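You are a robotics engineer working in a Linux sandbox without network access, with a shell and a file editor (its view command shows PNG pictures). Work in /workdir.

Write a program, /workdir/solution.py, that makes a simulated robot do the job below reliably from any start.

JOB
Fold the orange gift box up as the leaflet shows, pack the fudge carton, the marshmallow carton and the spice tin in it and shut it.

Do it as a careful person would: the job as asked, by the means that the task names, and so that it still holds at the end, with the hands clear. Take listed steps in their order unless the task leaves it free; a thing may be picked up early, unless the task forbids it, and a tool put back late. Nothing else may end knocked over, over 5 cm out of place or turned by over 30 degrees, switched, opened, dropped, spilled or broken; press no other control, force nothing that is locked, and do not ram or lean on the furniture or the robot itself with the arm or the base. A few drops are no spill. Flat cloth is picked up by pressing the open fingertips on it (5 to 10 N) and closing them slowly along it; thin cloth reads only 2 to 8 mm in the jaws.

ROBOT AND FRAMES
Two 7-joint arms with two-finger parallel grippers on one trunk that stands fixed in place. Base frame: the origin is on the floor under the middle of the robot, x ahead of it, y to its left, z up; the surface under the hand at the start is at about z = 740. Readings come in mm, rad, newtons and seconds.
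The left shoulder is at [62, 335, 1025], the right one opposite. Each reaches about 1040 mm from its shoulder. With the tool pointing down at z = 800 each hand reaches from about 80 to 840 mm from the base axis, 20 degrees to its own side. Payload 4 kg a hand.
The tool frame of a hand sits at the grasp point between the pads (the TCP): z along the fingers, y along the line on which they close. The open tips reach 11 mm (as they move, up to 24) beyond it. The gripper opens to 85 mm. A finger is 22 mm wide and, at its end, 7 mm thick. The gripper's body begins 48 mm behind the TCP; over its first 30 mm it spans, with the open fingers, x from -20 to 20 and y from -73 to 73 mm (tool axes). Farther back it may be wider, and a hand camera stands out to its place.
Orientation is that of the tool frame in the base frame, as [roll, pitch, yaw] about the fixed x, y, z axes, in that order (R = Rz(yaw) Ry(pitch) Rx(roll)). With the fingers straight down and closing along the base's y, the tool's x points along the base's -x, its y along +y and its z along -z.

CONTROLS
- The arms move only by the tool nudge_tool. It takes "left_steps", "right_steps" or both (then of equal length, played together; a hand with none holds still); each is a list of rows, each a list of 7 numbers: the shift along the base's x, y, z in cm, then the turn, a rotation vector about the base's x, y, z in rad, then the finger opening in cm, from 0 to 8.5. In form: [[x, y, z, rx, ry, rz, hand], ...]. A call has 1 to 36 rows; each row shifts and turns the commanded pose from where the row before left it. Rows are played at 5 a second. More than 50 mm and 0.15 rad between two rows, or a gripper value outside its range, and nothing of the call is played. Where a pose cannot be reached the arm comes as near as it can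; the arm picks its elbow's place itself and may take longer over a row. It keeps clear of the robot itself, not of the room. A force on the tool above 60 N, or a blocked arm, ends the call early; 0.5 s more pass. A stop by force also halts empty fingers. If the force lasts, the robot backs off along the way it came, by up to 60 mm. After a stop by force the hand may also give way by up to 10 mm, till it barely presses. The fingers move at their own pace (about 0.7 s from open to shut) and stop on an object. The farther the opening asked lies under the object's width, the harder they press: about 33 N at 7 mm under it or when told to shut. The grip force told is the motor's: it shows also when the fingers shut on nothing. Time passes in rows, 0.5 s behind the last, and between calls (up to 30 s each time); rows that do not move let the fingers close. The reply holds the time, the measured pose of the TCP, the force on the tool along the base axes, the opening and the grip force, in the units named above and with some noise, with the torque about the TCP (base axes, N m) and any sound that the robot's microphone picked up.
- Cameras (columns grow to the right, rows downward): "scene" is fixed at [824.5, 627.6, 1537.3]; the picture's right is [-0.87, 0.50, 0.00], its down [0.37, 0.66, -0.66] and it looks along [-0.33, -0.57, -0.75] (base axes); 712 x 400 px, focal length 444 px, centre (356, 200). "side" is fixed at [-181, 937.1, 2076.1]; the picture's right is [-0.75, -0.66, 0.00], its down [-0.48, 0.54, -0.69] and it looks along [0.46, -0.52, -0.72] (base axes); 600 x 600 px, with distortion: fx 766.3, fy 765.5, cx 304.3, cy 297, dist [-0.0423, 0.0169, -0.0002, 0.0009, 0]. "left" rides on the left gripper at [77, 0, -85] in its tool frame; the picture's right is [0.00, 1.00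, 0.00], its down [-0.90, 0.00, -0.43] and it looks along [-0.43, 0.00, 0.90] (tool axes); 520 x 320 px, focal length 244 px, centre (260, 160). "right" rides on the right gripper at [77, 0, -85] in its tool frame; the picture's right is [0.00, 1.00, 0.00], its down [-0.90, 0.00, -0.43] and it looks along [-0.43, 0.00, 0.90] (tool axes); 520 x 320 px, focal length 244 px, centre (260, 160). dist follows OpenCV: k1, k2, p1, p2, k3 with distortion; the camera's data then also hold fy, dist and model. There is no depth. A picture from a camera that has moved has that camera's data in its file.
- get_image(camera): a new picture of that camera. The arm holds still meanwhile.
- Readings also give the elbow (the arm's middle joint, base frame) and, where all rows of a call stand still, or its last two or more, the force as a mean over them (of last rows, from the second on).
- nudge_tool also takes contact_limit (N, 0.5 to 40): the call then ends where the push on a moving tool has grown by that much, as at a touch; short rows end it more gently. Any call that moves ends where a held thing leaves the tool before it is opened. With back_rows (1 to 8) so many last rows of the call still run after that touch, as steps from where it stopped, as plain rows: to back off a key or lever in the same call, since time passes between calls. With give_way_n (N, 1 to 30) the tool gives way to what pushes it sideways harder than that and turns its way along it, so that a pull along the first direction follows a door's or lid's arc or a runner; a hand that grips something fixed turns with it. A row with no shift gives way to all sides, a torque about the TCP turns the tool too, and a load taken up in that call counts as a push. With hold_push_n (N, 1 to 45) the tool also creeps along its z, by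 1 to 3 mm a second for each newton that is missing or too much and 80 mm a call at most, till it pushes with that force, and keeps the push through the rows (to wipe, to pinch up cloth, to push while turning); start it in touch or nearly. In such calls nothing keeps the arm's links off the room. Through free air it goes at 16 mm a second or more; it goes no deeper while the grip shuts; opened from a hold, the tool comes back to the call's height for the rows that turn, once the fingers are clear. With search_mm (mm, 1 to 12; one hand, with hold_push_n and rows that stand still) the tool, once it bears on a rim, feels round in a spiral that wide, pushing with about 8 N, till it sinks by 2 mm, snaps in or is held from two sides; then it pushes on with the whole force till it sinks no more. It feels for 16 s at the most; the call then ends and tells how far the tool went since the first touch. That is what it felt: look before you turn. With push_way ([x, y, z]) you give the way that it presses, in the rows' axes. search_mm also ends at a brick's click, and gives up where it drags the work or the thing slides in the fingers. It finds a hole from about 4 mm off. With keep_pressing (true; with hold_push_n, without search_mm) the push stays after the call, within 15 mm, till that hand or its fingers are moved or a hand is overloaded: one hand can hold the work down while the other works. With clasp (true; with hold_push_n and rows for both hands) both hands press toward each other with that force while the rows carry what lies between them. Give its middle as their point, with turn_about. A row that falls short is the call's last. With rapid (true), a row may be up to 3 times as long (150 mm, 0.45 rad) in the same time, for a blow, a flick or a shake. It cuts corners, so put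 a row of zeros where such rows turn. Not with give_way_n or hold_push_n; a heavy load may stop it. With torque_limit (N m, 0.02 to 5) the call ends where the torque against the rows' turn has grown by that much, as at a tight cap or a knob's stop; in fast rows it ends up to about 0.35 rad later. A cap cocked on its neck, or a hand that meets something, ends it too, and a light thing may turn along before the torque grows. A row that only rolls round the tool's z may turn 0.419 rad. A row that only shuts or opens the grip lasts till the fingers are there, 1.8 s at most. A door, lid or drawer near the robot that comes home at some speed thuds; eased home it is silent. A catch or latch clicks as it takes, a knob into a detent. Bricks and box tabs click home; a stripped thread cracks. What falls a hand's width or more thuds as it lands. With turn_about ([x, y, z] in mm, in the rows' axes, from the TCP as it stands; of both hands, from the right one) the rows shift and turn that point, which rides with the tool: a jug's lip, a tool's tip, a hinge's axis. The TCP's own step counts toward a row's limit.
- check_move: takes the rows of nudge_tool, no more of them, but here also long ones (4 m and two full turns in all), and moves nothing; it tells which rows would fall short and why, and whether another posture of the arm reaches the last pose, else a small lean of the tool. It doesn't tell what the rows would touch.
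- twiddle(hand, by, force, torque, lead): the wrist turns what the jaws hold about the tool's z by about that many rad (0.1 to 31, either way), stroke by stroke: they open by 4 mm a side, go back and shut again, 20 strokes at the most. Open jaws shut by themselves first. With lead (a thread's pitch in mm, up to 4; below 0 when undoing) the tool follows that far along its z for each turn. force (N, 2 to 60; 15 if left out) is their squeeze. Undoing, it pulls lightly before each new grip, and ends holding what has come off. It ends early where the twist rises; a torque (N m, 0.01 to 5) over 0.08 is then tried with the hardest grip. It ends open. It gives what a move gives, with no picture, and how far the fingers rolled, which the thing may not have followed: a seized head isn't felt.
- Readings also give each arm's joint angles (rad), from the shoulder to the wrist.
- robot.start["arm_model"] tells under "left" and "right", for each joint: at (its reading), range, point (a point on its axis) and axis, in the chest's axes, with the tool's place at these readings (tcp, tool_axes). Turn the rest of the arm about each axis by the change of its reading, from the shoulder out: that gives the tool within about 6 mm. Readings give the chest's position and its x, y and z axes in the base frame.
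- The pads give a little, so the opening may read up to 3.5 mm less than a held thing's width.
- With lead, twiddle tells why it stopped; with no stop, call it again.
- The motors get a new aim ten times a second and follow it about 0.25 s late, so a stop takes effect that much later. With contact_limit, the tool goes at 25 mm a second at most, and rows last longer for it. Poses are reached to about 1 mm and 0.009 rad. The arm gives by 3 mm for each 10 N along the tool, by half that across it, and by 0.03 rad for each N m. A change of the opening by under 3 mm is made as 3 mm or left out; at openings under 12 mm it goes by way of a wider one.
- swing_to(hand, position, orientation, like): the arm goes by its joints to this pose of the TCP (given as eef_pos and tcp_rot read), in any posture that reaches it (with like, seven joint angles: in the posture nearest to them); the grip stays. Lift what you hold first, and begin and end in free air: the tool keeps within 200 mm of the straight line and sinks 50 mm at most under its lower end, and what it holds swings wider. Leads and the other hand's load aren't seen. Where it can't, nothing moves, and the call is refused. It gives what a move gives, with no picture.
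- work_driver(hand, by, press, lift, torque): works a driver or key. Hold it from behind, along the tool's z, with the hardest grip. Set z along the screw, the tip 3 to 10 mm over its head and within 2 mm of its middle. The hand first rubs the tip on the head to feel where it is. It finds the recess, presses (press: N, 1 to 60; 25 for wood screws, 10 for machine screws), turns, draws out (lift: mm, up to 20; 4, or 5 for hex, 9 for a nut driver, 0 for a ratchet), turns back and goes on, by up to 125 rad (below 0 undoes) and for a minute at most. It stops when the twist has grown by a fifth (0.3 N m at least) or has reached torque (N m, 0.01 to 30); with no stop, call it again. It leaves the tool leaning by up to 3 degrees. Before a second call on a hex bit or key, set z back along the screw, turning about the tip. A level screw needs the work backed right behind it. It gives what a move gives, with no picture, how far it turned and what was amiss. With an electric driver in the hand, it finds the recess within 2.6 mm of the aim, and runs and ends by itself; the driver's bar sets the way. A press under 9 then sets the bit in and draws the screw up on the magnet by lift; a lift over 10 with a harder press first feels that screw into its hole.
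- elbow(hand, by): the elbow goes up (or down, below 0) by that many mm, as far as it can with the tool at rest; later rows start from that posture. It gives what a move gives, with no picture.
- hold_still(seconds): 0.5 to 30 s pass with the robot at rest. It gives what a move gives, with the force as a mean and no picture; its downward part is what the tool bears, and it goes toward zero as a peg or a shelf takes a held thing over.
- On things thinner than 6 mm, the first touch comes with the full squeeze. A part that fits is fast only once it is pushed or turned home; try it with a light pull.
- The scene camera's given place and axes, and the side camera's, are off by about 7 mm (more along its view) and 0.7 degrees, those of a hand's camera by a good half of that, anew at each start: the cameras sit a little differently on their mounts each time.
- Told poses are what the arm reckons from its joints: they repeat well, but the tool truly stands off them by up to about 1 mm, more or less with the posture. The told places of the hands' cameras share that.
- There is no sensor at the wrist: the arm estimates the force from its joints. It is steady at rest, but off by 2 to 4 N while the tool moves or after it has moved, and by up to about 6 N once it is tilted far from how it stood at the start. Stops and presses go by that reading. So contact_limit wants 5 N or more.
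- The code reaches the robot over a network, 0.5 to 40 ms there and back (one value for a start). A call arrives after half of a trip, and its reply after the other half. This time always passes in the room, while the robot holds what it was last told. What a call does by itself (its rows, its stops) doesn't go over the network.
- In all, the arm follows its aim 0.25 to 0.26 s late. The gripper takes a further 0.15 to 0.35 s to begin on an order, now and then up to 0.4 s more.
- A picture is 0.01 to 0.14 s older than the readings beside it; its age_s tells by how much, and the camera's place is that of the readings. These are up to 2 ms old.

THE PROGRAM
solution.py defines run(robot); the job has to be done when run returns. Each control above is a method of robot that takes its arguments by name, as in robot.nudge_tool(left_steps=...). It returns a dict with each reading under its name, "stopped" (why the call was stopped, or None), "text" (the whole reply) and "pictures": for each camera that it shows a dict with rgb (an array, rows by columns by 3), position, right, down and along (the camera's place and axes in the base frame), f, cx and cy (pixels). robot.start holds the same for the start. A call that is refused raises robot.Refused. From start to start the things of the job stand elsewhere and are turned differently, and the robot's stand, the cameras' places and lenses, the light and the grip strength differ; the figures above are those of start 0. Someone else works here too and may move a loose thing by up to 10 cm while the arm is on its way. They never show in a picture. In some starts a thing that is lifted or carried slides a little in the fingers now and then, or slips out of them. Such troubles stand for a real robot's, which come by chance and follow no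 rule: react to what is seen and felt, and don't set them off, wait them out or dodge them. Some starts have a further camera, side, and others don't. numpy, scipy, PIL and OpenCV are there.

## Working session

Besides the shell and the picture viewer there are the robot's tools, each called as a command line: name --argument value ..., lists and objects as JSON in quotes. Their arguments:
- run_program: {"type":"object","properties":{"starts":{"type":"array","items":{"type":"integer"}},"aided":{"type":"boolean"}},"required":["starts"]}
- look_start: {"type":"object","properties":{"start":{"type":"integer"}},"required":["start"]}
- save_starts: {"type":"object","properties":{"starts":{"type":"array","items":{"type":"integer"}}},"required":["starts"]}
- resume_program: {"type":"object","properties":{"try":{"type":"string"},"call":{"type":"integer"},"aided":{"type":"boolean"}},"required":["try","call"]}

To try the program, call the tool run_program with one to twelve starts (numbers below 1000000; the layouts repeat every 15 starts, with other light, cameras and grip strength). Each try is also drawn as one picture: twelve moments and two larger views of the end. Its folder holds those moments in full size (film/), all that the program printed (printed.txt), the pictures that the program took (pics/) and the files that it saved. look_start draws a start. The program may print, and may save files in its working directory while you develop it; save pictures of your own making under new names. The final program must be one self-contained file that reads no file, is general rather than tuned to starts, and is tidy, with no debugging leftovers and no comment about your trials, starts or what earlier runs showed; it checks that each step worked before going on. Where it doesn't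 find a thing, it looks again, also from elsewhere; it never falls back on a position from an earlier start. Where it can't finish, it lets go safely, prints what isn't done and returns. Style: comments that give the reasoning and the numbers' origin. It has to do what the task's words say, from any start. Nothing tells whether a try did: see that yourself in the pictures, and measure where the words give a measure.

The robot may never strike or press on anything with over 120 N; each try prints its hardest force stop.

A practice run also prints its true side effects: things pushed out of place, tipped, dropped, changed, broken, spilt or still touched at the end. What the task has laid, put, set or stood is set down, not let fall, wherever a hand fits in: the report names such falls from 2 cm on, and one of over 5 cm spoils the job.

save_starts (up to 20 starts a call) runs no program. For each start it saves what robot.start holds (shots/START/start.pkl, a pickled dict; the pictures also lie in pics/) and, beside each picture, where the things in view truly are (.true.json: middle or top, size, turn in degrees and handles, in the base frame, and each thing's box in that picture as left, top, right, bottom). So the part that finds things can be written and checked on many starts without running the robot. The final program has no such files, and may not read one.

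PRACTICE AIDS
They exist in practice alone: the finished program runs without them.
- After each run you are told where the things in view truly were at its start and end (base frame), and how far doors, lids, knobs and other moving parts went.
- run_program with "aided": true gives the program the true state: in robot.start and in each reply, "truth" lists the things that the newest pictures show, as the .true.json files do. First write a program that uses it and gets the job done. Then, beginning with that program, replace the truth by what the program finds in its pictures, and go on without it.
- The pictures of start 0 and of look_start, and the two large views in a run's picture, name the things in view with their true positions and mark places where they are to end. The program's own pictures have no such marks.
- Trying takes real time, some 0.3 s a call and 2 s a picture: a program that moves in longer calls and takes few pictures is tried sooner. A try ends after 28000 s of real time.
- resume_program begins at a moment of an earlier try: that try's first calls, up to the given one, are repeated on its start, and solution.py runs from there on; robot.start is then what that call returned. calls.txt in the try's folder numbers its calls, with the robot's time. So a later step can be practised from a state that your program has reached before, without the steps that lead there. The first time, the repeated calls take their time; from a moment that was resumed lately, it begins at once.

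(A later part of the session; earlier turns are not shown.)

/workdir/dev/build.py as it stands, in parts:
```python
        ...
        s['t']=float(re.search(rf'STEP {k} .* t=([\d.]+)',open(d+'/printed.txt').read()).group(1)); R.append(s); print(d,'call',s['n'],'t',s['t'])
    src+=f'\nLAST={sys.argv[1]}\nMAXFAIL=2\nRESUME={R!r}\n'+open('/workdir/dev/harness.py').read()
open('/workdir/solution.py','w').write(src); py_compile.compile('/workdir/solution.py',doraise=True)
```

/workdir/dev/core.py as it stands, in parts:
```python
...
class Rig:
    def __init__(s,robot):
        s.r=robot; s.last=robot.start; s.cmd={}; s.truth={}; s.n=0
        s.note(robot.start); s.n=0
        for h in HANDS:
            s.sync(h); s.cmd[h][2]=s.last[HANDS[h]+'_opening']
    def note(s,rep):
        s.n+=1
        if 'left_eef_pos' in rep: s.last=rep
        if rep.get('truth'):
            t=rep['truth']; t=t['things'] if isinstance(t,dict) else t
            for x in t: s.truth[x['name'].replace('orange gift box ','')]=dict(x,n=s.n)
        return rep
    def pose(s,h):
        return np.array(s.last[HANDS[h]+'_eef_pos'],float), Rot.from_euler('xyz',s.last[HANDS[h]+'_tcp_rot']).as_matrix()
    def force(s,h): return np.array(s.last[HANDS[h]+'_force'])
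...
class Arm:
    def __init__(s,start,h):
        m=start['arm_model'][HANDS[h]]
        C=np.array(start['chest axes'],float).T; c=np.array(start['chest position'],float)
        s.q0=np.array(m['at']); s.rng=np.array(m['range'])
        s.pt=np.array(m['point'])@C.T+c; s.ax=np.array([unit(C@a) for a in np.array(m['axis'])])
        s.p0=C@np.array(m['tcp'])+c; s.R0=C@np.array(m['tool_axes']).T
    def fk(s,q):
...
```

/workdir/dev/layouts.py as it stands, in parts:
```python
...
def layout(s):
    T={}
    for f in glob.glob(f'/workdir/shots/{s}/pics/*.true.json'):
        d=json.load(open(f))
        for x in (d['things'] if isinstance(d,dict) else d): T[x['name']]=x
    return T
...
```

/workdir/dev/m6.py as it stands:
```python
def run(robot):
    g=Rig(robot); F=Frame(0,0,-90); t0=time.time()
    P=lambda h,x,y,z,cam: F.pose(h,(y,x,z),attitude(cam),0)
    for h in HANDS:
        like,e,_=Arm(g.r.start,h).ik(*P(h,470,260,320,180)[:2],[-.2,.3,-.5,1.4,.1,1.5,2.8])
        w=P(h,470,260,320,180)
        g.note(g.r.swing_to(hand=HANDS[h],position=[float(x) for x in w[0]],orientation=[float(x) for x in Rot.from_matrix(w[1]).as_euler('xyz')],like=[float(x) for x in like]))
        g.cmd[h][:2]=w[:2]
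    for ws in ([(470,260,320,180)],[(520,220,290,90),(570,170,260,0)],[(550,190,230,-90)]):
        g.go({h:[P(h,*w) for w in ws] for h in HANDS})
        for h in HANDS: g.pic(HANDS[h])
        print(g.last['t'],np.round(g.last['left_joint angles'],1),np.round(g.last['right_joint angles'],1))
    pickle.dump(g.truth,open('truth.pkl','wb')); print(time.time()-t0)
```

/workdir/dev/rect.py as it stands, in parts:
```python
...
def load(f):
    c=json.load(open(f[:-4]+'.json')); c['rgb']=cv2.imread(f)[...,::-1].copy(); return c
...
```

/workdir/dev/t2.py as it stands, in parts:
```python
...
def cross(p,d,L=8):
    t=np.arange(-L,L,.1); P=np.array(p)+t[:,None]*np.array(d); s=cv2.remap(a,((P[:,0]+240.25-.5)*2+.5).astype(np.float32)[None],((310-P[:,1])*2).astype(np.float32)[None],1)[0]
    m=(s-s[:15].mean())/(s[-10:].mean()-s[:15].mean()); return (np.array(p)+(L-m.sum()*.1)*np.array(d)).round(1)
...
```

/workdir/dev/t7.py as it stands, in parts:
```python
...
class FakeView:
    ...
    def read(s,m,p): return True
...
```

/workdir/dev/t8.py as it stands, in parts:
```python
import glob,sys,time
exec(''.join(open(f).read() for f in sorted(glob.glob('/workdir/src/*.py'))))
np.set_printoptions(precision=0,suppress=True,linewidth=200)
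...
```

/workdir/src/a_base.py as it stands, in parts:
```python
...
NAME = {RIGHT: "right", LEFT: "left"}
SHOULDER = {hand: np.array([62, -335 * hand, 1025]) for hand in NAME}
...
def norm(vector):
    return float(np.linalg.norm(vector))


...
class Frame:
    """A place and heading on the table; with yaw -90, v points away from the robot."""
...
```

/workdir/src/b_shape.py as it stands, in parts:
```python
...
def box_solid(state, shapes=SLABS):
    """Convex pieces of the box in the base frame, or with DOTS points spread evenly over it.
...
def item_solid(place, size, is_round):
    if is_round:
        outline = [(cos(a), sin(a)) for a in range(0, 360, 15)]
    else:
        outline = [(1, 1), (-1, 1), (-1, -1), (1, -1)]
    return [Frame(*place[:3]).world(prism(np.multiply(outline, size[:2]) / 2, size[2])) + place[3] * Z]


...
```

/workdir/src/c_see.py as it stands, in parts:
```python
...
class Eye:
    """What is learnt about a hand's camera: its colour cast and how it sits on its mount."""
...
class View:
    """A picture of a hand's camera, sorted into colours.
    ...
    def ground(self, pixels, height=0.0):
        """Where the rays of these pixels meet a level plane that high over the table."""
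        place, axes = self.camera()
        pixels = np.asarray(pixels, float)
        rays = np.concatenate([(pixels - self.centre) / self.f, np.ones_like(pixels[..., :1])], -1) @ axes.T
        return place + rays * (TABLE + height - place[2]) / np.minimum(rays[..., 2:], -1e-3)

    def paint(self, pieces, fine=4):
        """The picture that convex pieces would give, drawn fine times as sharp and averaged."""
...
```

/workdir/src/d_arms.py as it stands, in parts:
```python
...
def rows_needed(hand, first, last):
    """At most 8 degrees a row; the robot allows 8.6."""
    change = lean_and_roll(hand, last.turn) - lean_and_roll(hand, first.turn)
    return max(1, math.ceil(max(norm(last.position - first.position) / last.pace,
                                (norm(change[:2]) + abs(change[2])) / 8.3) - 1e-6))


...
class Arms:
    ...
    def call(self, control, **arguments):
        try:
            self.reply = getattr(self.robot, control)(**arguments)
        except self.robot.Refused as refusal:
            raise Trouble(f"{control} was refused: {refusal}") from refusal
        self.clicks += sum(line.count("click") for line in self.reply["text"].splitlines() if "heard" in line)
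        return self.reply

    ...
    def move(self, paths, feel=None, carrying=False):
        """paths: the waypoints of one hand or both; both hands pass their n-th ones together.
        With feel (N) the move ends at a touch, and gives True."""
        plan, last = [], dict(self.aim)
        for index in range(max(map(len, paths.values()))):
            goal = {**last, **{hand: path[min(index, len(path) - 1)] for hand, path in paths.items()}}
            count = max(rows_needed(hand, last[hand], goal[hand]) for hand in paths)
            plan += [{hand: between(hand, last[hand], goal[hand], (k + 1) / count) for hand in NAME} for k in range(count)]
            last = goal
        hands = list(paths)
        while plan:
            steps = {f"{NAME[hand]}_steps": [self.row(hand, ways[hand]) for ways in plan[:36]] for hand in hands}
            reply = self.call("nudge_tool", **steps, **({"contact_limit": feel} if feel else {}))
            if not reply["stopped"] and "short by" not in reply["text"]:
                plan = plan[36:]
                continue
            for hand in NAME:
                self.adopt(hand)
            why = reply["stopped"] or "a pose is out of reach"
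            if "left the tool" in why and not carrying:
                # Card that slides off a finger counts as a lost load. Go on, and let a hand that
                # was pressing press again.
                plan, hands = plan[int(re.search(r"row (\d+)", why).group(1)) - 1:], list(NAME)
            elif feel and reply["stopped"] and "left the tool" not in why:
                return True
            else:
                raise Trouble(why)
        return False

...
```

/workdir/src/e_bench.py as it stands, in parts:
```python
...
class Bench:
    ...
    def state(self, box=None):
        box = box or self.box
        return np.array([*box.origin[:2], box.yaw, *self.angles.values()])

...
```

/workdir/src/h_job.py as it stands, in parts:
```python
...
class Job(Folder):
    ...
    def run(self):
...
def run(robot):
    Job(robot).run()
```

run_program --starts '[7,8,12,3]' --aided true

```text
start 7: the program ran to its end; ended at 5 s after 4 calls; force stops 0; side effects: none; picture: runs/039_start7/film.png
truly, at the start (base frame, mm): orange gift box middle [570.0, -131.0, 741.0], turned 48.0 degrees; fudge carton middle [487.0, 185.0, 755.0], turned 51.0 degrees; orange gift box inside top [567.0, -128.0, 743.0], turned 48.0 degrees; marshmallow carton middle [620.0, 148.0, 756.0], turned 151.0 degrees; spice tin middle [541.0, -448.0, 756.0], turned -135.0 degrees; orange gift box left wall top middle [462.0, -249.0, 741.0], turned to 0.0 degrees (shut 90.0, open 0.0); orange gift box left inner wall middle [441.0, -273.0, 741.0], turned to 0.0 degrees (shut 90.0, open 0.0); orange gift box left outer wall middle [484.0, -225.0, 741.0], turned to -0.0 degrees (shut 90.0, open 0.0); orange gift box left front ear middle [554.0, -281.0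, 741.0], turned to -0.0 degrees (shut 90.0, open 0.0); orange gift box right lid wing middle [509.0, 71.0, 742.0], turned to 0.0 degrees (shut 90.0, open 0.0); orange gift box left back ear middle [422.0, -161.0, 741.0], turned to 0.0 degrees (shut 90.0, open 0.0); orange gift box right back ear middle [586.0, 20.0, 741.0], turned to 0.0 degrees (shut 90.0, open 0.0); orange gift box front wall middle [637.0, -192.0, 741.0], turned to 0.0 degrees (shut 90.0, open 0.0); orange gift box lid middle [437.0, -10.0, 742.0], turned to 0.0 degrees (shut 90.0, open 0.0); orange gift box tuck flap middle [374.0, 47.0, 742.0], turned to -0.0 degrees (shut 90.0, open 0.0); orange gift box back wall middle [503.0, -70.0, 741.0], turned to 0.0 degrees (shut 90.0, open 0.0)
truly, at the end (base frame, mm): orange gift box middle [570.0, -131.0, 741.0], turned 48.0 degrees; fudge carton middle [487.0, 185.0, 755.0], turned 51.0 degrees; orange gift box inside top [567.0, -128.0, 743.0], turned 48.0 degrees; marshmallow carton middle [620.0, 148.0, 756.0], turned 151.0 degrees; spice tin middle [541.0, -448.0, 756.0], turned -135.0 degrees; orange gift box left wall top middle [462.0, -249.0, 741.0], turned to 0.0 degrees (shut 90.0, open 0.0); orange gift box left inner wall middle [441.0, -273.0, 741.0], turned to 0.0 degrees (shut 90.0, open 0.0); orange gift box left outer wall middle [484.0, -225.0, 741.0], turned to -0.0 degrees (shut 90.0, open 0.0); orange gift box left front ear middle [554.0, -281.0, 741.0], turned to -0.0 degrees (shut 90.0, open 0.0); orange gift box left back ear middle [422.0, -161.0, 741.0], turned to 0.0 degrees (shut 90.0, open 0.0); orange gift box front wall middle [637.0, -192.0, 741.0], turned to 0.0 degrees (shut 90.0, open 0.0); orange gift box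 right lid wing middle [509.0, 71.0, 742.0], turned to 0.0 degrees (shut 90.0, open 0.0); orange gift box back wall middle [503.0, -70.0, 741.0], turned to 0.0 degrees (shut 90.0, open 0.0); orange gift box left lid wing middle [363.0, -89.0, 742.0], turned to 0.0 degrees (shut 90.0, open 0.0); orange gift box tuck flap middle [374.0, 47.0, 742.0], turned to -0.0 degrees (shut 90.0, open 0.0); orange gift box lid middle [437.0, -10.0, 742.0], turned to 0.0 degrees (shut 90.0, open 0.0)
truly, parts that move: orange gift box left wall top turns from 90 (shut) to 0 (open) degrees: 0 at the start, 0 to 0 on the way, 0 at the end; orange gift box left inner wall turns from 90 (shut) to 0 (open) degrees: 0 at the start, 0 to 0 on the way, 0 at the end; orange gift box left outer wall turns from 90 (shut) to 0 (open) degrees: -0 at the start, -0 to -0 on the way, -0 at the end; orange gift box left front ear turns from 90 (shut) to 0 (open) degrees: -0 at the start, -0 to -0 on the way, -0 at the end; orange gift box right lid wing turns from 90 (shut) to 0 (open) degrees: 0 at the start, 0 to 0 on the way, 0 at the end; orange gift box left back ear turns from 90 (shut) to 0 (open) degrees: 0 at the start, 0 to 0 on the way, 0 at the end; orange gift box right back ear turns from 90 (shut) to 0 (open) degrees: 0 at the start, 0 to 0 on the way, 0 at the end; orange gift box front wall turns from 90 (shut) to 0 (open) degrees: 0 at the start, 0 to 0 on the way, 0 at the end
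Traceback (most recent call last):
  File "solution.py", line 1395, in run
    self.survey(); self.report(self.state(), 0); print("edge", self.edge.origin[0], self.edge.yaw, [e.mount for e in self.eyes.values()])
    ~~~~~~~~~~~^^
  File "solution.py", line 593, in survey
    self.overview(*vantage)
    ~~~~~~~~~~~~~^^^^^^^^^^
  File "solution.py", line 580, in overview
    self.overviews += [self.view(hand) for hand in NAME]
                       ~~~~~~~~~^^^^^^
  File "solution.py", line 575, in view
    picture = self.arms.call("get_image", camera=NAME[hand])["pictures"][NAME[hand]]
              ~~~~~~~~~~~~~~^^^^^^^^^^^^^^^^^^^^^^^^^^^^^^^^
  File "solution.py", line 1352, in call
    big = {h: round(norm(self.reading(h, "force"))) for h in NAME}
                         ~~~~~~~~~~~~^^^^^^^^^^^^
  File "solution.py", line 471, in reading
    return np.array(self.reply[f"{NAME[hand]}_{name}"], float)
                    ~~~~~~~~~~^^^^^^^^^^^^^^^^^^^^^^^^
KeyError: 'right_force'

start 8: the program ran to its end; ended at 5 s after 4 calls; force stops 0; side effects: none; picture: runs/039_start8/film.png
truly, at the start (base frame, mm): orange gift box middle [605.0, -31.0, 741.0], turned -73.0 degrees; fudge carton middle [649.0, 268.0, 755.0], turned 103.0 degrees; orange gift box inside top [609.0, -30.0, 743.0], turned -73.0 degrees; marshmallow carton middle [875.0, 201.0, 756.0], turned -179.0 degrees; spice tin middle [768.0, -248.0, 756.0], turned 25.0 degrees; orange gift box right front ear middle [555.0, -174.0, 741.0], turned to -0.0 degrees (shut 90.0, open 0.0); orange gift box front wall middle [519.0, -57.0, 741.0], turned to 0.0 degrees (shut 90.0, open 0.0); orange gift box right outer wall middle [642.0, -153.0, 741.0], turned to 0.0 degrees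 (shut 90.0, open 0.0); orange gift box right wall top middle [651.0, -184.0, 741.0], turned to 0.0 degrees (shut 90.0, open 0.0); orange gift box right inner wall middle [660.0, -215.0, 741.0], turned to 0.0 degrees (shut 90.0, open 0.0); orange gift box left inner wall middle [551.0, 153.0, 741.0], turned to 0.0 degrees (shut 90.0, open 0.0); orange gift box left wall top middle [560.0, 122.0, 741.0], turned to 0.0 degrees (shut 90.0, open 0.0); orange gift box right back ear middle [726.0, -123.0, 741.0], turned to 0.0 degrees (shut 90.0, open 0.0); orange gift box left outer wall middle [569.0, 91.0, 741.0], turned to 0.0 degrees (shut 90.0, open 0.0); orange gift box left front ear middle [485.0, 61.0, 741.0], turned to -0.0 degrees (shut 90.0, open 0.0); orange gift box back wall middle [692.0, -5.0, 741.0], turned to -0.0 degrees (shut 90.0, open 0.0)
truly, at the end (base frame, mm): orange gift box middle [605.0, -31.0, 741.0], turned -73.0 degrees; fudge carton middle [649.0, 268.0, 755.0], turned 103.0 degrees; orange gift box inside top [609.0, -30.0, 743.0], turned -73.0 degrees; marshmallow carton middle [875.0, 201.0, 756.0], turned -179.0 degrees; spice tin middle [768.0, -248.0, 756.0], turned 25.0 degrees; orange gift box right front ear middle [555.0, -174.0, 741.0], turned to -0.0 degrees (shut 90.0, open 0.0); orange gift box left inner wall middle [551.0, 153.0, 741.0], turned to 0.0 degrees (shut 90.0, open 0.0); orange gift box left wall top middle [560.0, 122.0, 741.0], turned to 0.0 degrees (shut 90.0, open 0.0); orange gift box right inner wall middle [660.0, -215.0, 741.0], turned to 0.0 degrees (shut 90.0, open 0.0); orange gift box right wall top middle [651.0, -184.0, 741.0], turned to 0.0 degrees (shut 90.0, open 0.0); orange gift box left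 outer wall middle [569.0, 91.0, 741.0], turned to 0.0 degrees (shut 90.0, open 0.0); orange gift box left front ear middle [485.0, 61.0, 741.0], turned to -0.0 degrees (shut 90.0, open 0.0); orange gift box right outer wall middle [642.0, -153.0, 741.0], turned to 0.0 degrees (shut 90.0, open 0.0); orange gift box front wall middle [519.0, -57.0, 741.0], turned to 0.0 degrees (shut 90.0, open 0.0); orange gift box left back ear middle [656.0, 111.0, 741.0], turned to 0.0 degrees (shut 90.0, open 0.0); orange gift box right back ear middle [726.0, -123.0, 741.0], turned to 0.0 degrees (shut 90.0, open 0.0)
truly, parts that move: orange gift box right front ear turns from 90 (shut) to 0 (open) degrees: -0 at the start, -0 to -0 on the way, -0 at the end; orange gift box front wall turns from 90 (shut) to 0 (open) degrees: 0 at the start, 0 to 0 on the way, 0 at the end; orange gift box right outer wall turns from 90 (shut) to 0 (open) degrees: 0 at the start, 0 to 0 on the way, 0 at the end; orange gift box right wall top turns from 90 (shut) to 0 (open) degrees: 0 at the start, 0 to 0 on the way, 0 at the end; orange gift box right inner wall turns from 90 (shut) to 0 (open) degrees: 0 at the start, 0 to 0 on the way, 0 at the end; orange gift box left inner wall turns from 90 (shut) to 0 (open) degrees: 0 at the start, 0 to 0 on the way, 0 at the end; orange gift box left wall top turns from 90 (shut) to 0 (open) degrees: 0 at the start, 0 to 0 on the way, 0 at the end; orange gift box right back ear turns from 90 (shut) to 0 (open) degrees: 0 at the start, 0 to 0 on the way, 0 at the end
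Traceback (most recent call last):
  File "solution.py", line 1395, in run
    self.survey(); self.report(self.state(), 0); print("edge", self.edge.origin[0], self.edge.yaw, [e.mount for e in self.eyes.values()])
    ~~~~~~~~~~~^^
  File "solution.py", line 593, in survey
    self.overview(*vantage)
    ~~~~~~~~~~~~~^^^^^^^^^^
  File "solution.py", line 580, in overview
    self.overviews += [self.view(hand) for hand in NAME]
                       ~~~~~~~~~^^^^^^
  File "solution.py", line 575, in view
    picture = self.arms.call("get_image", camera=NAME[hand])["pictures"][NAME[hand]]
              ~~~~~~~~~~~~~~^^^^^^^^^^^^^^^^^^^^^^^^^^^^^^^^
  File "solution.py", line 1352, in call
    big = {h: round(norm(self.reading(h, "force"))) for h in NAME}
                         ~~~~~~~~~~~~^^^^^^^^^^^^
  File "solution.py", line 471, in reading
    return np.array(self.reply[f"{NAME[hand]}_{name}"], float)
                    ~~~~~~~~~~^^^^^^^^^^^^^^^^^^^^^^^^
KeyError: 'right_force'

start 12: the program ran to its end; ended at 5 s after 4 calls; force stops 0; side effects: none; picture: runs/039_start12/film.png
truly, at the start (base frame, mm): orange gift box middle [599.0, -17.0, 741.0], turned -165.0 degrees; fudge carton middle [688.0, 300.0, 755.0], turned 166.0 degrees; orange gift box inside top [600.0, -21.0, 743.0], turned -165.0 degrees; marshmallow carton middle [652.0, 200.0, 756.0], turned -10.0 degrees; spice tin middle [595.0, -392.0, 756.0], turned 50.0 degrees; orange gift box right lid wing middle [540.0, -220.0, 741.0], turned to 0.0 degrees (shut 90.0, open 0.0); orange gift box right back ear middle [503.0, -135.0, 741.0], turned to 0.0 degrees (shut 90.0, open 0.0); orange gift box lid middle [645.0, -191.0, 741.0], turned to -0.0 degrees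 (shut 90.0, open 0.0); orange gift box back wall middle [622.0, -105.0, 741.0], turned to -0.0 degrees (shut 90.0, open 0.0); orange gift box right outer wall middle [475.0, -50.0, 741.0], turned to -0.0 degrees (shut 90.0, open 0.0); orange gift box right wall top middle [444.0, -59.0, 741.0], turned to -0.0 degrees (shut 90.0, open 0.0); orange gift box right inner wall middle [413.0, -67.0, 741.0], turned to -0.0 degrees (shut 90.0, open 0.0); orange gift box tuck flap middle [667.0, -273.0, 741.0], turned to -0.0 degrees (shut 90.0, open 0.0); orange gift box front wall middle [575.0, 70.0, 741.0], turned to 0.0 degrees (shut 90.0, open 0.0); orange gift box right front ear middle [457.0, 37.0, 741.0], turned to -0.0 degrees (shut 90.0, open 0.0); orange gift box left lid wing middle [750.0, -164.0, 741.0], turned to 0.0 degrees (shut 90.0, open 0.0)
truly, at the end (base frame, mm): orange gift box middle [599.0, -17.0, 741.0], turned -165.0 degrees; fudge carton middle [688.0, 300.0, 755.0], turned 166.0 degrees; orange gift box inside top [600.0, -21.0, 743.0], turned -165.0 degrees; marshmallow carton middle [652.0, 200.0, 756.0], turned -10.0 degrees; spice tin middle [595.0, -392.0, 756.0], turned 50.0 degrees; orange gift box right lid wing middle [540.0, -220.0, 741.0], turned to 0.0 degrees (shut 90.0, open 0.0); orange gift box right back ear middle [503.0, -135.0, 741.0], turned to 0.0 degrees (shut 90.0, open 0.0); orange gift box lid middle [645.0, -191.0, 741.0], turned to -0.0 degrees (shut 90.0, open 0.0); orange gift box tuck flap middle [667.0, -273.0, 741.0], turned to -0.0 degrees (shut 90.0, open 0.0); orange gift box right inner wall middle [413.0, -67.0, 741.0], turned to -0.0 degrees (shut 90.0, open 0.0); orange gift box right wall top middle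 [444.0, -59.0, 741.0], turned to -0.0 degrees (shut 90.0, open 0.0); orange gift box right outer wall middle [475.0, -50.0, 741.0], turned to -0.0 degrees (shut 90.0, open 0.0); orange gift box front wall middle [575.0, 70.0, 741.0], turned to 0.0 degrees (shut 90.0, open 0.0); orange gift box back wall middle [622.0, -105.0, 741.0], turned to -0.0 degrees (shut 90.0, open 0.0); orange gift box right front ear middle [457.0, 37.0, 741.0], turned to -0.0 degrees (shut 90.0, open 0.0); orange gift box left front ear middle [694.0, 100.0, 741.0], turned to -0.0 degrees (shut 90.0, open 0.0)
truly, parts that move: orange gift box right lid wing turns from 90 (shut) to 0 (open) degrees: 0 at the start, 0 to 0 on the way, 0 at the end; orange gift box right back ear turns from 90 (shut) to 0 (open) degrees: 0 at the start, 0 to 0 on the way, 0 at the end; orange gift box lid turns from 90 (shut) to 0 (open) degrees: -0 at the start, -0 to -0 on the way, -0 at the end; orange gift box back wall turns from 90 (shut) to 0 (open) degrees: -0 at the start, -0 to -0 on the way, -0 at the end; orange gift box right outer wall turns from 90 (shut) to 0 (open) degrees: -0 at the start, -0 to -0 on the way, -0 at the end; orange gift box right wall top turns from 90 (shut) to 0 (open) degrees: -0 at the start, -0 to -0 on the way, -0 at the end; orange gift box right inner wall turns from 90 (shut) to 0 (open) degrees: -0 at the start, -0 to -0 on the way, -0 at the end; orange gift box tuck flap turns from 90 (shut) to 0 (open) degrees: -0 at the start, -0 to -0 on the way, -0 at the end
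Traceback (most recent call last):
  File "solution.py", line 1395, in run
    self.survey(); self.report(self.state(), 0); print("edge", self.edge.origin[0], self.edge.yaw, [e.mount for e in self.eyes.values()])
    ~~~~~~~~~~~^^
  File "solution.py", line 593, in survey
    self.overview(*vantage)
    ~~~~~~~~~~~~~^^^^^^^^^^
  File "solution.py", line 580, in overview
    self.overviews += [self.view(hand) for hand in NAME]
                       ~~~~~~~~~^^^^^^
  File "solution.py", line 575, in view
    picture = self.arms.call("get_image", camera=NAME[hand])["pictures"][NAME[hand]]
              ~~~~~~~~~~~~~~^^^^^^^^^^^^^^^^^^^^^^^^^^^^^^^^
  File "solution.py", line 1352, in call
    big = {h: round(norm(self.reading(h, "force"))) for h in NAME}
                         ~~~~~~~~~~~~^^^^^^^^^^^^
  File "solution.py", line 471, in reading
    return np.array(self.reply[f"{NAME[hand]}_{name}"], float)
                    ~~~~~~~~~~^^^^^^^^^^^^^^^^^^^^^^^^
KeyError: 'right_force'

start 3: the program ran to its end; ended at 21 s after 4 calls; force stops 0; side effects: none; picture: runs/039_start3/film.png
truly, at the start (base frame, mm): orange gift box middle [619.0, 103.0, 741.0], turned 161.0 degrees; fudge carton middle [521.0, 378.0, 755.0], turned -32.0 degrees; orange gift box inside top [618.0, 99.0, 743.0], turned 161.0 degrees; marshmallow carton middle [601.0, 411.0, 756.0], turned -91.0 degrees; spice tin middle [722.0, -220.0, 756.0], turned 156.0 degrees; orange gift box right lid wing middle [457.0, -32.0, 741.0], turned to 0.0 degrees (shut 90.0, open 0.0); orange gift box right back ear middle [474.0, 59.0, 741.0], turned to 0.0 degrees (shut 90.0, open 0.0); orange gift box lid middle [559.0, -66.0, 741.0], turned to -0.0 degrees (shut 90.0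, open 0.0); orange gift box tuck flap middle [531.0, -147.0, 741.0], turned to -0.0 degrees (shut 90.0, open 0.0); orange gift box right front ear middle [533.0, 228.0, 741.0], turned to -0.0 degrees (shut 90.0, open 0.0); orange gift box right inner wall middle [438.0, 167.0, 741.0], turned to 0.0 degrees (shut 90.0, open 0.0); orange gift box right wall top middle [468.0, 156.0, 741.0], turned to 0.0 degrees (shut 90.0, open 0.0); orange gift box back wall middle [589.0, 17.0, 741.0], turned to -0.0 degrees (shut 90.0, open 0.0); orange gift box right outer wall middle [499.0, 145.0, 741.0], turned to 0.0 degrees (shut 90.0, open 0.0); orange gift box front wall middle [649.0, 188.0, 741.0], turned to 0.0 degrees (shut 90.0, open 0.0); orange gift box left lid wing middle [661.0, -104.0, 741.0], turned to 0.0 degrees (shut 90.0, open 0.0)
truly, at the end (base frame, mm): orange gift box middle [619.0, 103.0, 741.0], turned 161.0 degrees; fudge carton middle [521.0, 378.0, 755.0], turned -32.0 degrees; orange gift box inside top [618.0, 99.0, 743.0], turned 161.0 degrees; marshmallow carton middle [601.0, 411.0, 756.0], turned -91.0 degrees; spice tin middle [722.0, -220.0, 756.0], turned 156.0 degrees; orange gift box right front ear middle [533.0, 228.0, 741.0], turned to -0.0 degrees (shut 90.0, open 0.0); orange gift box right inner wall middle [438.0, 167.0, 741.0], turned to 0.0 degrees (shut 90.0, open 0.0); orange gift box right wall top middle [468.0, 156.0, 741.0], turned to 0.0 degrees (shut 90.0, open 0.0); orange gift box right outer wall middle [499.0, 145.0, 741.0], turned to 0.0 degrees (shut 90.0, open 0.0); orange gift box tuck flap middle [531.0, -147.0, 741.0], turned to -0.0 degrees (shut 90.0, open 0.0); orange gift box front wall middle [649.0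, 188.0, 741.0], turned to 0.0 degrees (shut 90.0, open 0.0); orange gift box right back ear middle [474.0, 59.0, 741.0], turned to 0.0 degrees (shut 90.0, open 0.0); orange gift box lid middle [559.0, -66.0, 741.0], turned to -0.0 degrees (shut 90.0, open 0.0); orange gift box right lid wing middle [457.0, -32.0, 741.0], turned to 0.0 degrees (shut 90.0, open 0.0); orange gift box left lid wing middle [661.0, -104.0, 741.0], turned to 0.0 degrees (shut 90.0, open 0.0); orange gift box back wall middle [589.0, 17.0, 741.0], turned to -0.0 degrees (shut 90.0, open 0.0)
truly, parts that move: orange gift box right lid wing turns from 90 (shut) to 0 (open) degrees: 0 at the start, 0 to 0 on the way, 0 at the end; orange gift box right back ear turns from 90 (shut) to 0 (open) degrees: 0 at the start, 0 to 0 on the way, 0 at the end; orange gift box lid turns from 90 (shut) to 0 (open) degrees: -0 at the start, -0 to -0 on the way, -0 at the end; orange gift box tuck flap turns from 90 (shut) to 0 (open) degrees: -0 at the start, -0 to -0 on the way, -0 at the end; orange gift box right front ear turns from 90 (shut) to 0 (open) degrees: -0 at the start, -0 to -0 on the way, -0 at the end; orange gift box right inner wall turns from 90 (shut) to 0 (open) degrees: 0 at the start, 0 to 0 on the way, 0 at the end; orange gift box right wall top turns from 90 (shut) to 0 (open) degrees: 0 at the start, 0 to 0 on the way, 0 at the end; orange gift box back wall turns from 90 (shut) to 0 (open) degrees: -0 at the start, -0 to -0 on the way, -0 at the end
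Traceback (most recent call last):
  File "solution.py", line 1395, in run
    self.survey(); self.report(self.state(), 0); print("edge", self.edge.origin[0], self.edge.yaw, [e.mount for e in self.eyes.values()])
    ~~~~~~~~~~~^^
  File "solution.py", line 593, in survey
    self.overview(*vantage)
    ~~~~~~~~~~~~~^^^^^^^^^^
  File "solution.py", line 580, in overview
    self.overviews += [self.view(hand) for hand in NAME]
                       ~~~~~~~~~^^^^^^
  File "solution.py", line 575, in view
    picture = self.arms.call("get_image", camera=NAME[hand])["pictures"][NAME[hand]]
              ~~~~~~~~~~~~~~^^^^^^^^^^^^^^^^^^^^^^^^^^^^^^^^
  File "solution.py", line 1352, in call
    big = {h: round(norm(self.reading(h, "force"))) for h in NAME}
                         ~~~~~~~~~~~~^^^^^^^^^^^^
  File "solution.py", line 471, in reading
    return np.array(self.reply[f"{NAME[hand]}_{name}"], float)
                    ~~~~~~~~~~^^^^^^^^^^^^^^^^^^^^^^^^
KeyError: 'right_force'
```

```bash
cd /workdir; python - <<'EOF'
s=open('src/d_arms.py').read()
s=s.replace("            self.reply = getattr(self.robot, control)(**arguments)\n","            self.reply = {**self.reply, **getattr(self.robot, control)(**arguments)}   # a picture brings no readings\n")
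open('src/d_arms.py','w').write(s)
EOF
cat > dev/mock.py <<'EOF'
# offline smoke test: kinematic robot; the world is what the program believes (after its first look)
import glob,sys,time,pickle,traceback
exec(''.join(open(f).read() for f in sorted(glob.glob('/workdir/src/*.py'))))
np.set_printoptions(precision=1,suppress=True,linewidth=200)
sys.path.insert(0,'/workdir/dev'); from layouts import layout
XE=[340,391,342,390,437,392,482,280,489,339,290,295,437,320,335]
Rot=Rotation
class Kin:
    def __init__(s,start,h):
        m=start['arm_model'][NAME[h]]
        C=np.array(start['chest axes'],float).T; c=np.array(start['chest position'],float)
        s.q0=np.array(m['at']); s.rng=np.array(m['range'])
        s.pt=np.array(m['point'])@C.T+c; s.ax=np.array([C@a/norm(a) for a in np.array(m['axis'])])
        s.p0=C@np.array(m['tcp'])+c; s.R0=C@np.array(m['tool_axes']).T
    def fk(s,q):
        Rs=Rot.from_rotvec(s.ax*(q-s.q0)[:,None]).as_matrix(); R=np.eye(3); t=np.zeros(3); P=[];A=[]
        for Ri,pt,ax in zip(Rs,s.pt,s.ax):
            P.append(R@pt+t);A.append(R@ax); t=t+R@(pt-Ri@pt); R=R@Ri
        return R@s.p0+t,R@s.R0,np.array(P),np.array(A)
    def ik(s,p,R,q,it=6):
        q=np.array(q,float); mid=s.rng.mean(1); half=np.ptp(s.rng,axis=1)/2
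        for i in range(it):
            pp,RR,P,A=s.fk(q); e=np.r_[(p-pp)/300,Rot.from_matrix(R@RR.T).as_rotvec()]
            J=np.vstack([np.cross(A,pp-P).T/300,A.T]); Ji=J.T@np.linalg.inv(J@J.T+1e-4*np.eye(6))
            x=(q-mid)/half; g=-x**7*.4-np.array([0,0,.03*q[2],0,0,0,0]); d=Ji@e+(np.eye(7)-Ji@J)@g*(i<it-2)
            q=np.clip(q+d/max(1,np.abs(d).max()/.3),s.rng[:,0]+.02,s.rng[:,1]-.02)
        return q,norm(e[:3])*300,norm(e[3:]),P[3]
class Mock:
    class Refused(Exception): pass
    def __init__(s,n):
        s.n=n; st=pickle.load(open(f'/workdir/shots/{n}/start.pkl','rb')); s.T=layout(n); s.t=0; s.calls=0; s.pics=0; s.bad={}
        s.kin={h:Kin(st,h) for h in NAME}; s.q={h:np.array(st[NAME[h]+'_joint angles']) for h in NAME}; s.el={h:np.zeros(3) for h in NAME}
        s.w={h:[np.array(st[NAME[h]+'_eef_pos'],float),Rot.from_euler('xyz',st[NAME[h]+'_tcp_rot']).as_matrix(),85.] for h in NAME}
        s.start=s.rep()
    def rep(s):
        r={'t':s.t,'stopped':None,'text':''}; s.calls+=1
        for h in NAME:
            p,R,o=s.w[h]; n=NAME[h]
            if any(abs(o-(w-8))<1e-6 for w in (42,49,60,70)): o+=6
            r.update({n+'_eef_pos':p.copy(),n+'_tcp_rot':Rot.from_matrix(R).as_euler('xyz'),n+'_opening':o,n+'_force':np.zeros(3),n+'_elbow':s.el[h]})
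        return r
    def swing_to(s,hand,position,orientation,like):
        h=1 if hand=='right' else -1; s.w[h][:2]=np.array(position),Rot.from_euler('xyz',orientation).as_matrix()
        s.q[h],*_=s.kin[h].ik(*s.w[h][:2],like,60); return s.rep()
    def nudge_tool(s,left_steps=None,right_steps=None,contact_limit=None):
        fr=[f for f in traceback.extract_stack() if f.name not in ('call','move','go','grip','carry','nudge_tool')][-1]
        for h,rows in ((1,right_steps),(-1,left_steps)):
            for r in rows or []:
                assert norm(r[:3])<=5 and norm(r[3:6])<=.15 and 0<=r[6]<=8.5 and len(rows)<=36
                w=s.w[h]; w[0]=w[0]+np.array(r[:3])*10; w[1]=Rot.from_rotvec(r[3:6]).as_matrix()@w[1]; w[2]=r[6]*10
                if IK:
                    s.q[h],e,a,s.el[h]=s.kin[h].ik(w[0],w[1],s.q[h]); k=s.kin[h]
                    m=np.minimum(s.q[h]-k.rng[:,0],k.rng[:,1]-s.q[h])
                    if e>1 or a>.01 or m.min()<.1: s.bad[(fr.name,fr.lineno,NAME[h])]=max(s.bad.get((fr.name,fr.lineno,NAME[h]),(0,)),(round(e+a*100,1),f'j{m.argmin()+1}',round(float(m.min()),2),round(norm(w[0]-310*w[1][:,2]-SHOULDER[h]))))
        s.t+=len(left_steps or right_steps)*.2+.5; return s.rep()
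    def hold_still(s,seconds): s.t+=seconds; return s.rep()
    def get_image(s,camera):
        s.pics+=1; p,R,o=s.w[1 if camera=='right' else -1]; A=R@np.array([[0,1,0],[-.9026,0,-.4305],[-.4305,0,.9026]]).T
        pic=dict(position=p+R@[77,0,-85],right=A[:,0],down=A[:,1],along=A[:,2],f=244.4,cx=260,cy=160,rgb=np.full((320,520,3),200,np.uint8))
        v=View.__new__(View); v.eye=Eye(); v.f=244.4; v.centre=np.array([260,160]); v.told_place=pic['position']; v.told_axes=A; v.shape=(320,520)
        g=v.ground(np.stack(np.meshgrid(np.arange(520)+.5,np.arange(320)+.5),-1)); im=np.where((g[...,0]<XE[s.n])[...,None],[150.,115,85],[200.,200,200])
        J=s.job; b=s.T['orange gift box']
        def put(pieces,c):
            a=v.paint(pieces,2)[...,None]; im[:]=im*(1-a)+a*np.array(c)
        put(box_solid(J.state(J.box or Frame(*b['centre'][:2],b['yaw']))),(230,130,50))
        for i,c in zip(J.items,((25,25,25),(30,120,60),(90,40,140))):
            pl=i.place if i.place is not None else [*s.T[i.name]['centre'][:2],s.T[i.name]['yaw'],0]
            put(item_solid(pl,i.size,i.is_round),c)
            if i.colour=='black': put(item_solid([*pl[:3],pl[3]+29],(30,10,1),False),(230,130,50))
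        pic['rgb']=im.astype(np.uint8); return {'pictures':{camera:pic},'text':'','stopped':None}
IK='noik' not in sys.argv
for n in [int(a) for a in sys.argv[1:] if a.isdigit()]:
    t=time.time(); r=Mock(n); r.job=Job(r); r.job.run(); print(n,'xe',XE[n],'t',round(r.t),'calls',r.calls,'pics',r.pics,'cpu',round(time.time()-t))
    for k,v in r.bad.items(): print('    ',k,v)
EOF
nproc; (for n in 7 8 12 3; do timeout 500 python dev/mock.py $n > /tmp/mock$n.txt 2>&1 & done; wait); cat /tmp/mock{7,8,12,3}.txt | cut -c1-250
```

```text
2
The box is folded, packed and shut.
7 xe 280 t 467 calls 243 pics 77 cpu 135
     ('slide_blank', 931, 'right') (0.0, 'j4', 0.09, 275)
     ('poise', 992, 'left') (87.4, 'j6', 0.02, 496)
     ('front_wall', 1026, 'right') (181.0, 'j7', 0.02, 264)
     ('front_wall', 1027, 'right') (175.7, 'j7', 0.02, 265)
     ('front_wall', 1029, 'right') (141.6, 'j7', 0.02, 281)
     ('back_wall', 1073, 'right') (220.9, 'j4', 0.02, 125)
     ('back_wall', 1075, 'right') (238.7, 'j4', 0.02, 127)
     ('poise', 992, 'right') (228.4, 'j3', 0.02, 361)
     ('look', 623, 'right') (227.9, 'j3', 0.02, 361)
     ('ears', 1090, 'right') (227.7, 'j2', 0.02, 198)
     ('ears', 1092, 'right') (190.3, 'j4', 0.02, 207)
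     ('ears', 1090, 'left') (229.3, 'j4', 0.02, 141)
     ('ears', 1092, 'left') (81.5, 'j4', 0.02, 209)
     ('ears', 1093, 'left') (0.0, 'j4', 0.07, 263)
     ('outer_wall', 1113, 'left') (21.9, 'j4', 0.02, 233)
     ('outer_wall', 1117, 'left') (0.0, 'j4', 0.1, 269)
     ('outer_wall', 1113, 'right') (0.0, 'j4', 0.08, 265)
     ('shift', 963, 'left') (116.8, 'j5', 0.02, 355)
     ('look', 623, 'left') (87.4, 'j6', 0.02, 496)
     ('tuck', 1182, 'left') (87.9, 'j6', 0.02, 500)
     ('tuck', 1183, 'left') (83.6, 'j7', 0.02, 517)
     ('tuck', 1184, 'left') (83.6, 'j7', 0.02, 517)
     ('shut', 1236, 'right') (1.9, 'j4', 0.39, 377)
The box is folded, packed and shut.
8 xe 489 t 458 calls 246 pics 74 cpu 133
     ('back_wall', 1069, 'right') (168.9, 'j4', 0.02, 754)
The box is folded, packed and shut.
12 xe 437 t 466 calls 248 pics 76 cpu 124
     ('back_wall', 1073, 'right') (0.0, 'j4', 0.09, 261)
     ('back_wall', 1075, 'right') (0.0, 'j4', 0.09, 261)
The box is folded, packed and shut.
3 xe 390 t 454 calls 234 pics 76 cpu 130
     ('look', 623, 'right') (36.6, 'j7', 0.02, 483)
     ('poise', 992, 'right') (16.9, 'j7', 0.02, 423)
     ('lift_back', 1047, 'right') (136.6, 'j2', 0.02, 577)
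     ('lift_back', 1049, 'right') (135.1, 'j2', 0.02, 573)
     ('lift_back', 1051, 'right') (155.0, 'j2', 0.02, 553)
     ('lift_back', 1053, 'right') (152.0, 'j2', 0.02, 545)
     ('back_wall', 1073, 'right') (49.5, 'j4', 0.02, 217)
     ('back_wall', 1075, 'right') (49.8, 'j4', 0.02, 217)
     ('ears', 1090, 'right') (0.0, 'j4', 0.09, 261)
     ('ears', 1090, 'left') (0.0, 'j4', 0.1, 266)
     ('poise', 992, 'left') (92.1, 'j7', 0.02, 515)
     ('look', 623, 'left') (91.9, 'j7', 0.02, 515)
     ('tuck', 1182, 'left') (93.1, 'j6', 0.02, 519)
     ('tuck', 1183, 'left') (87.4, 'j7', 0.02, 537)
     ('tuck', 1184, 'left') (87.4, 'j7', 0.02, 537)
```

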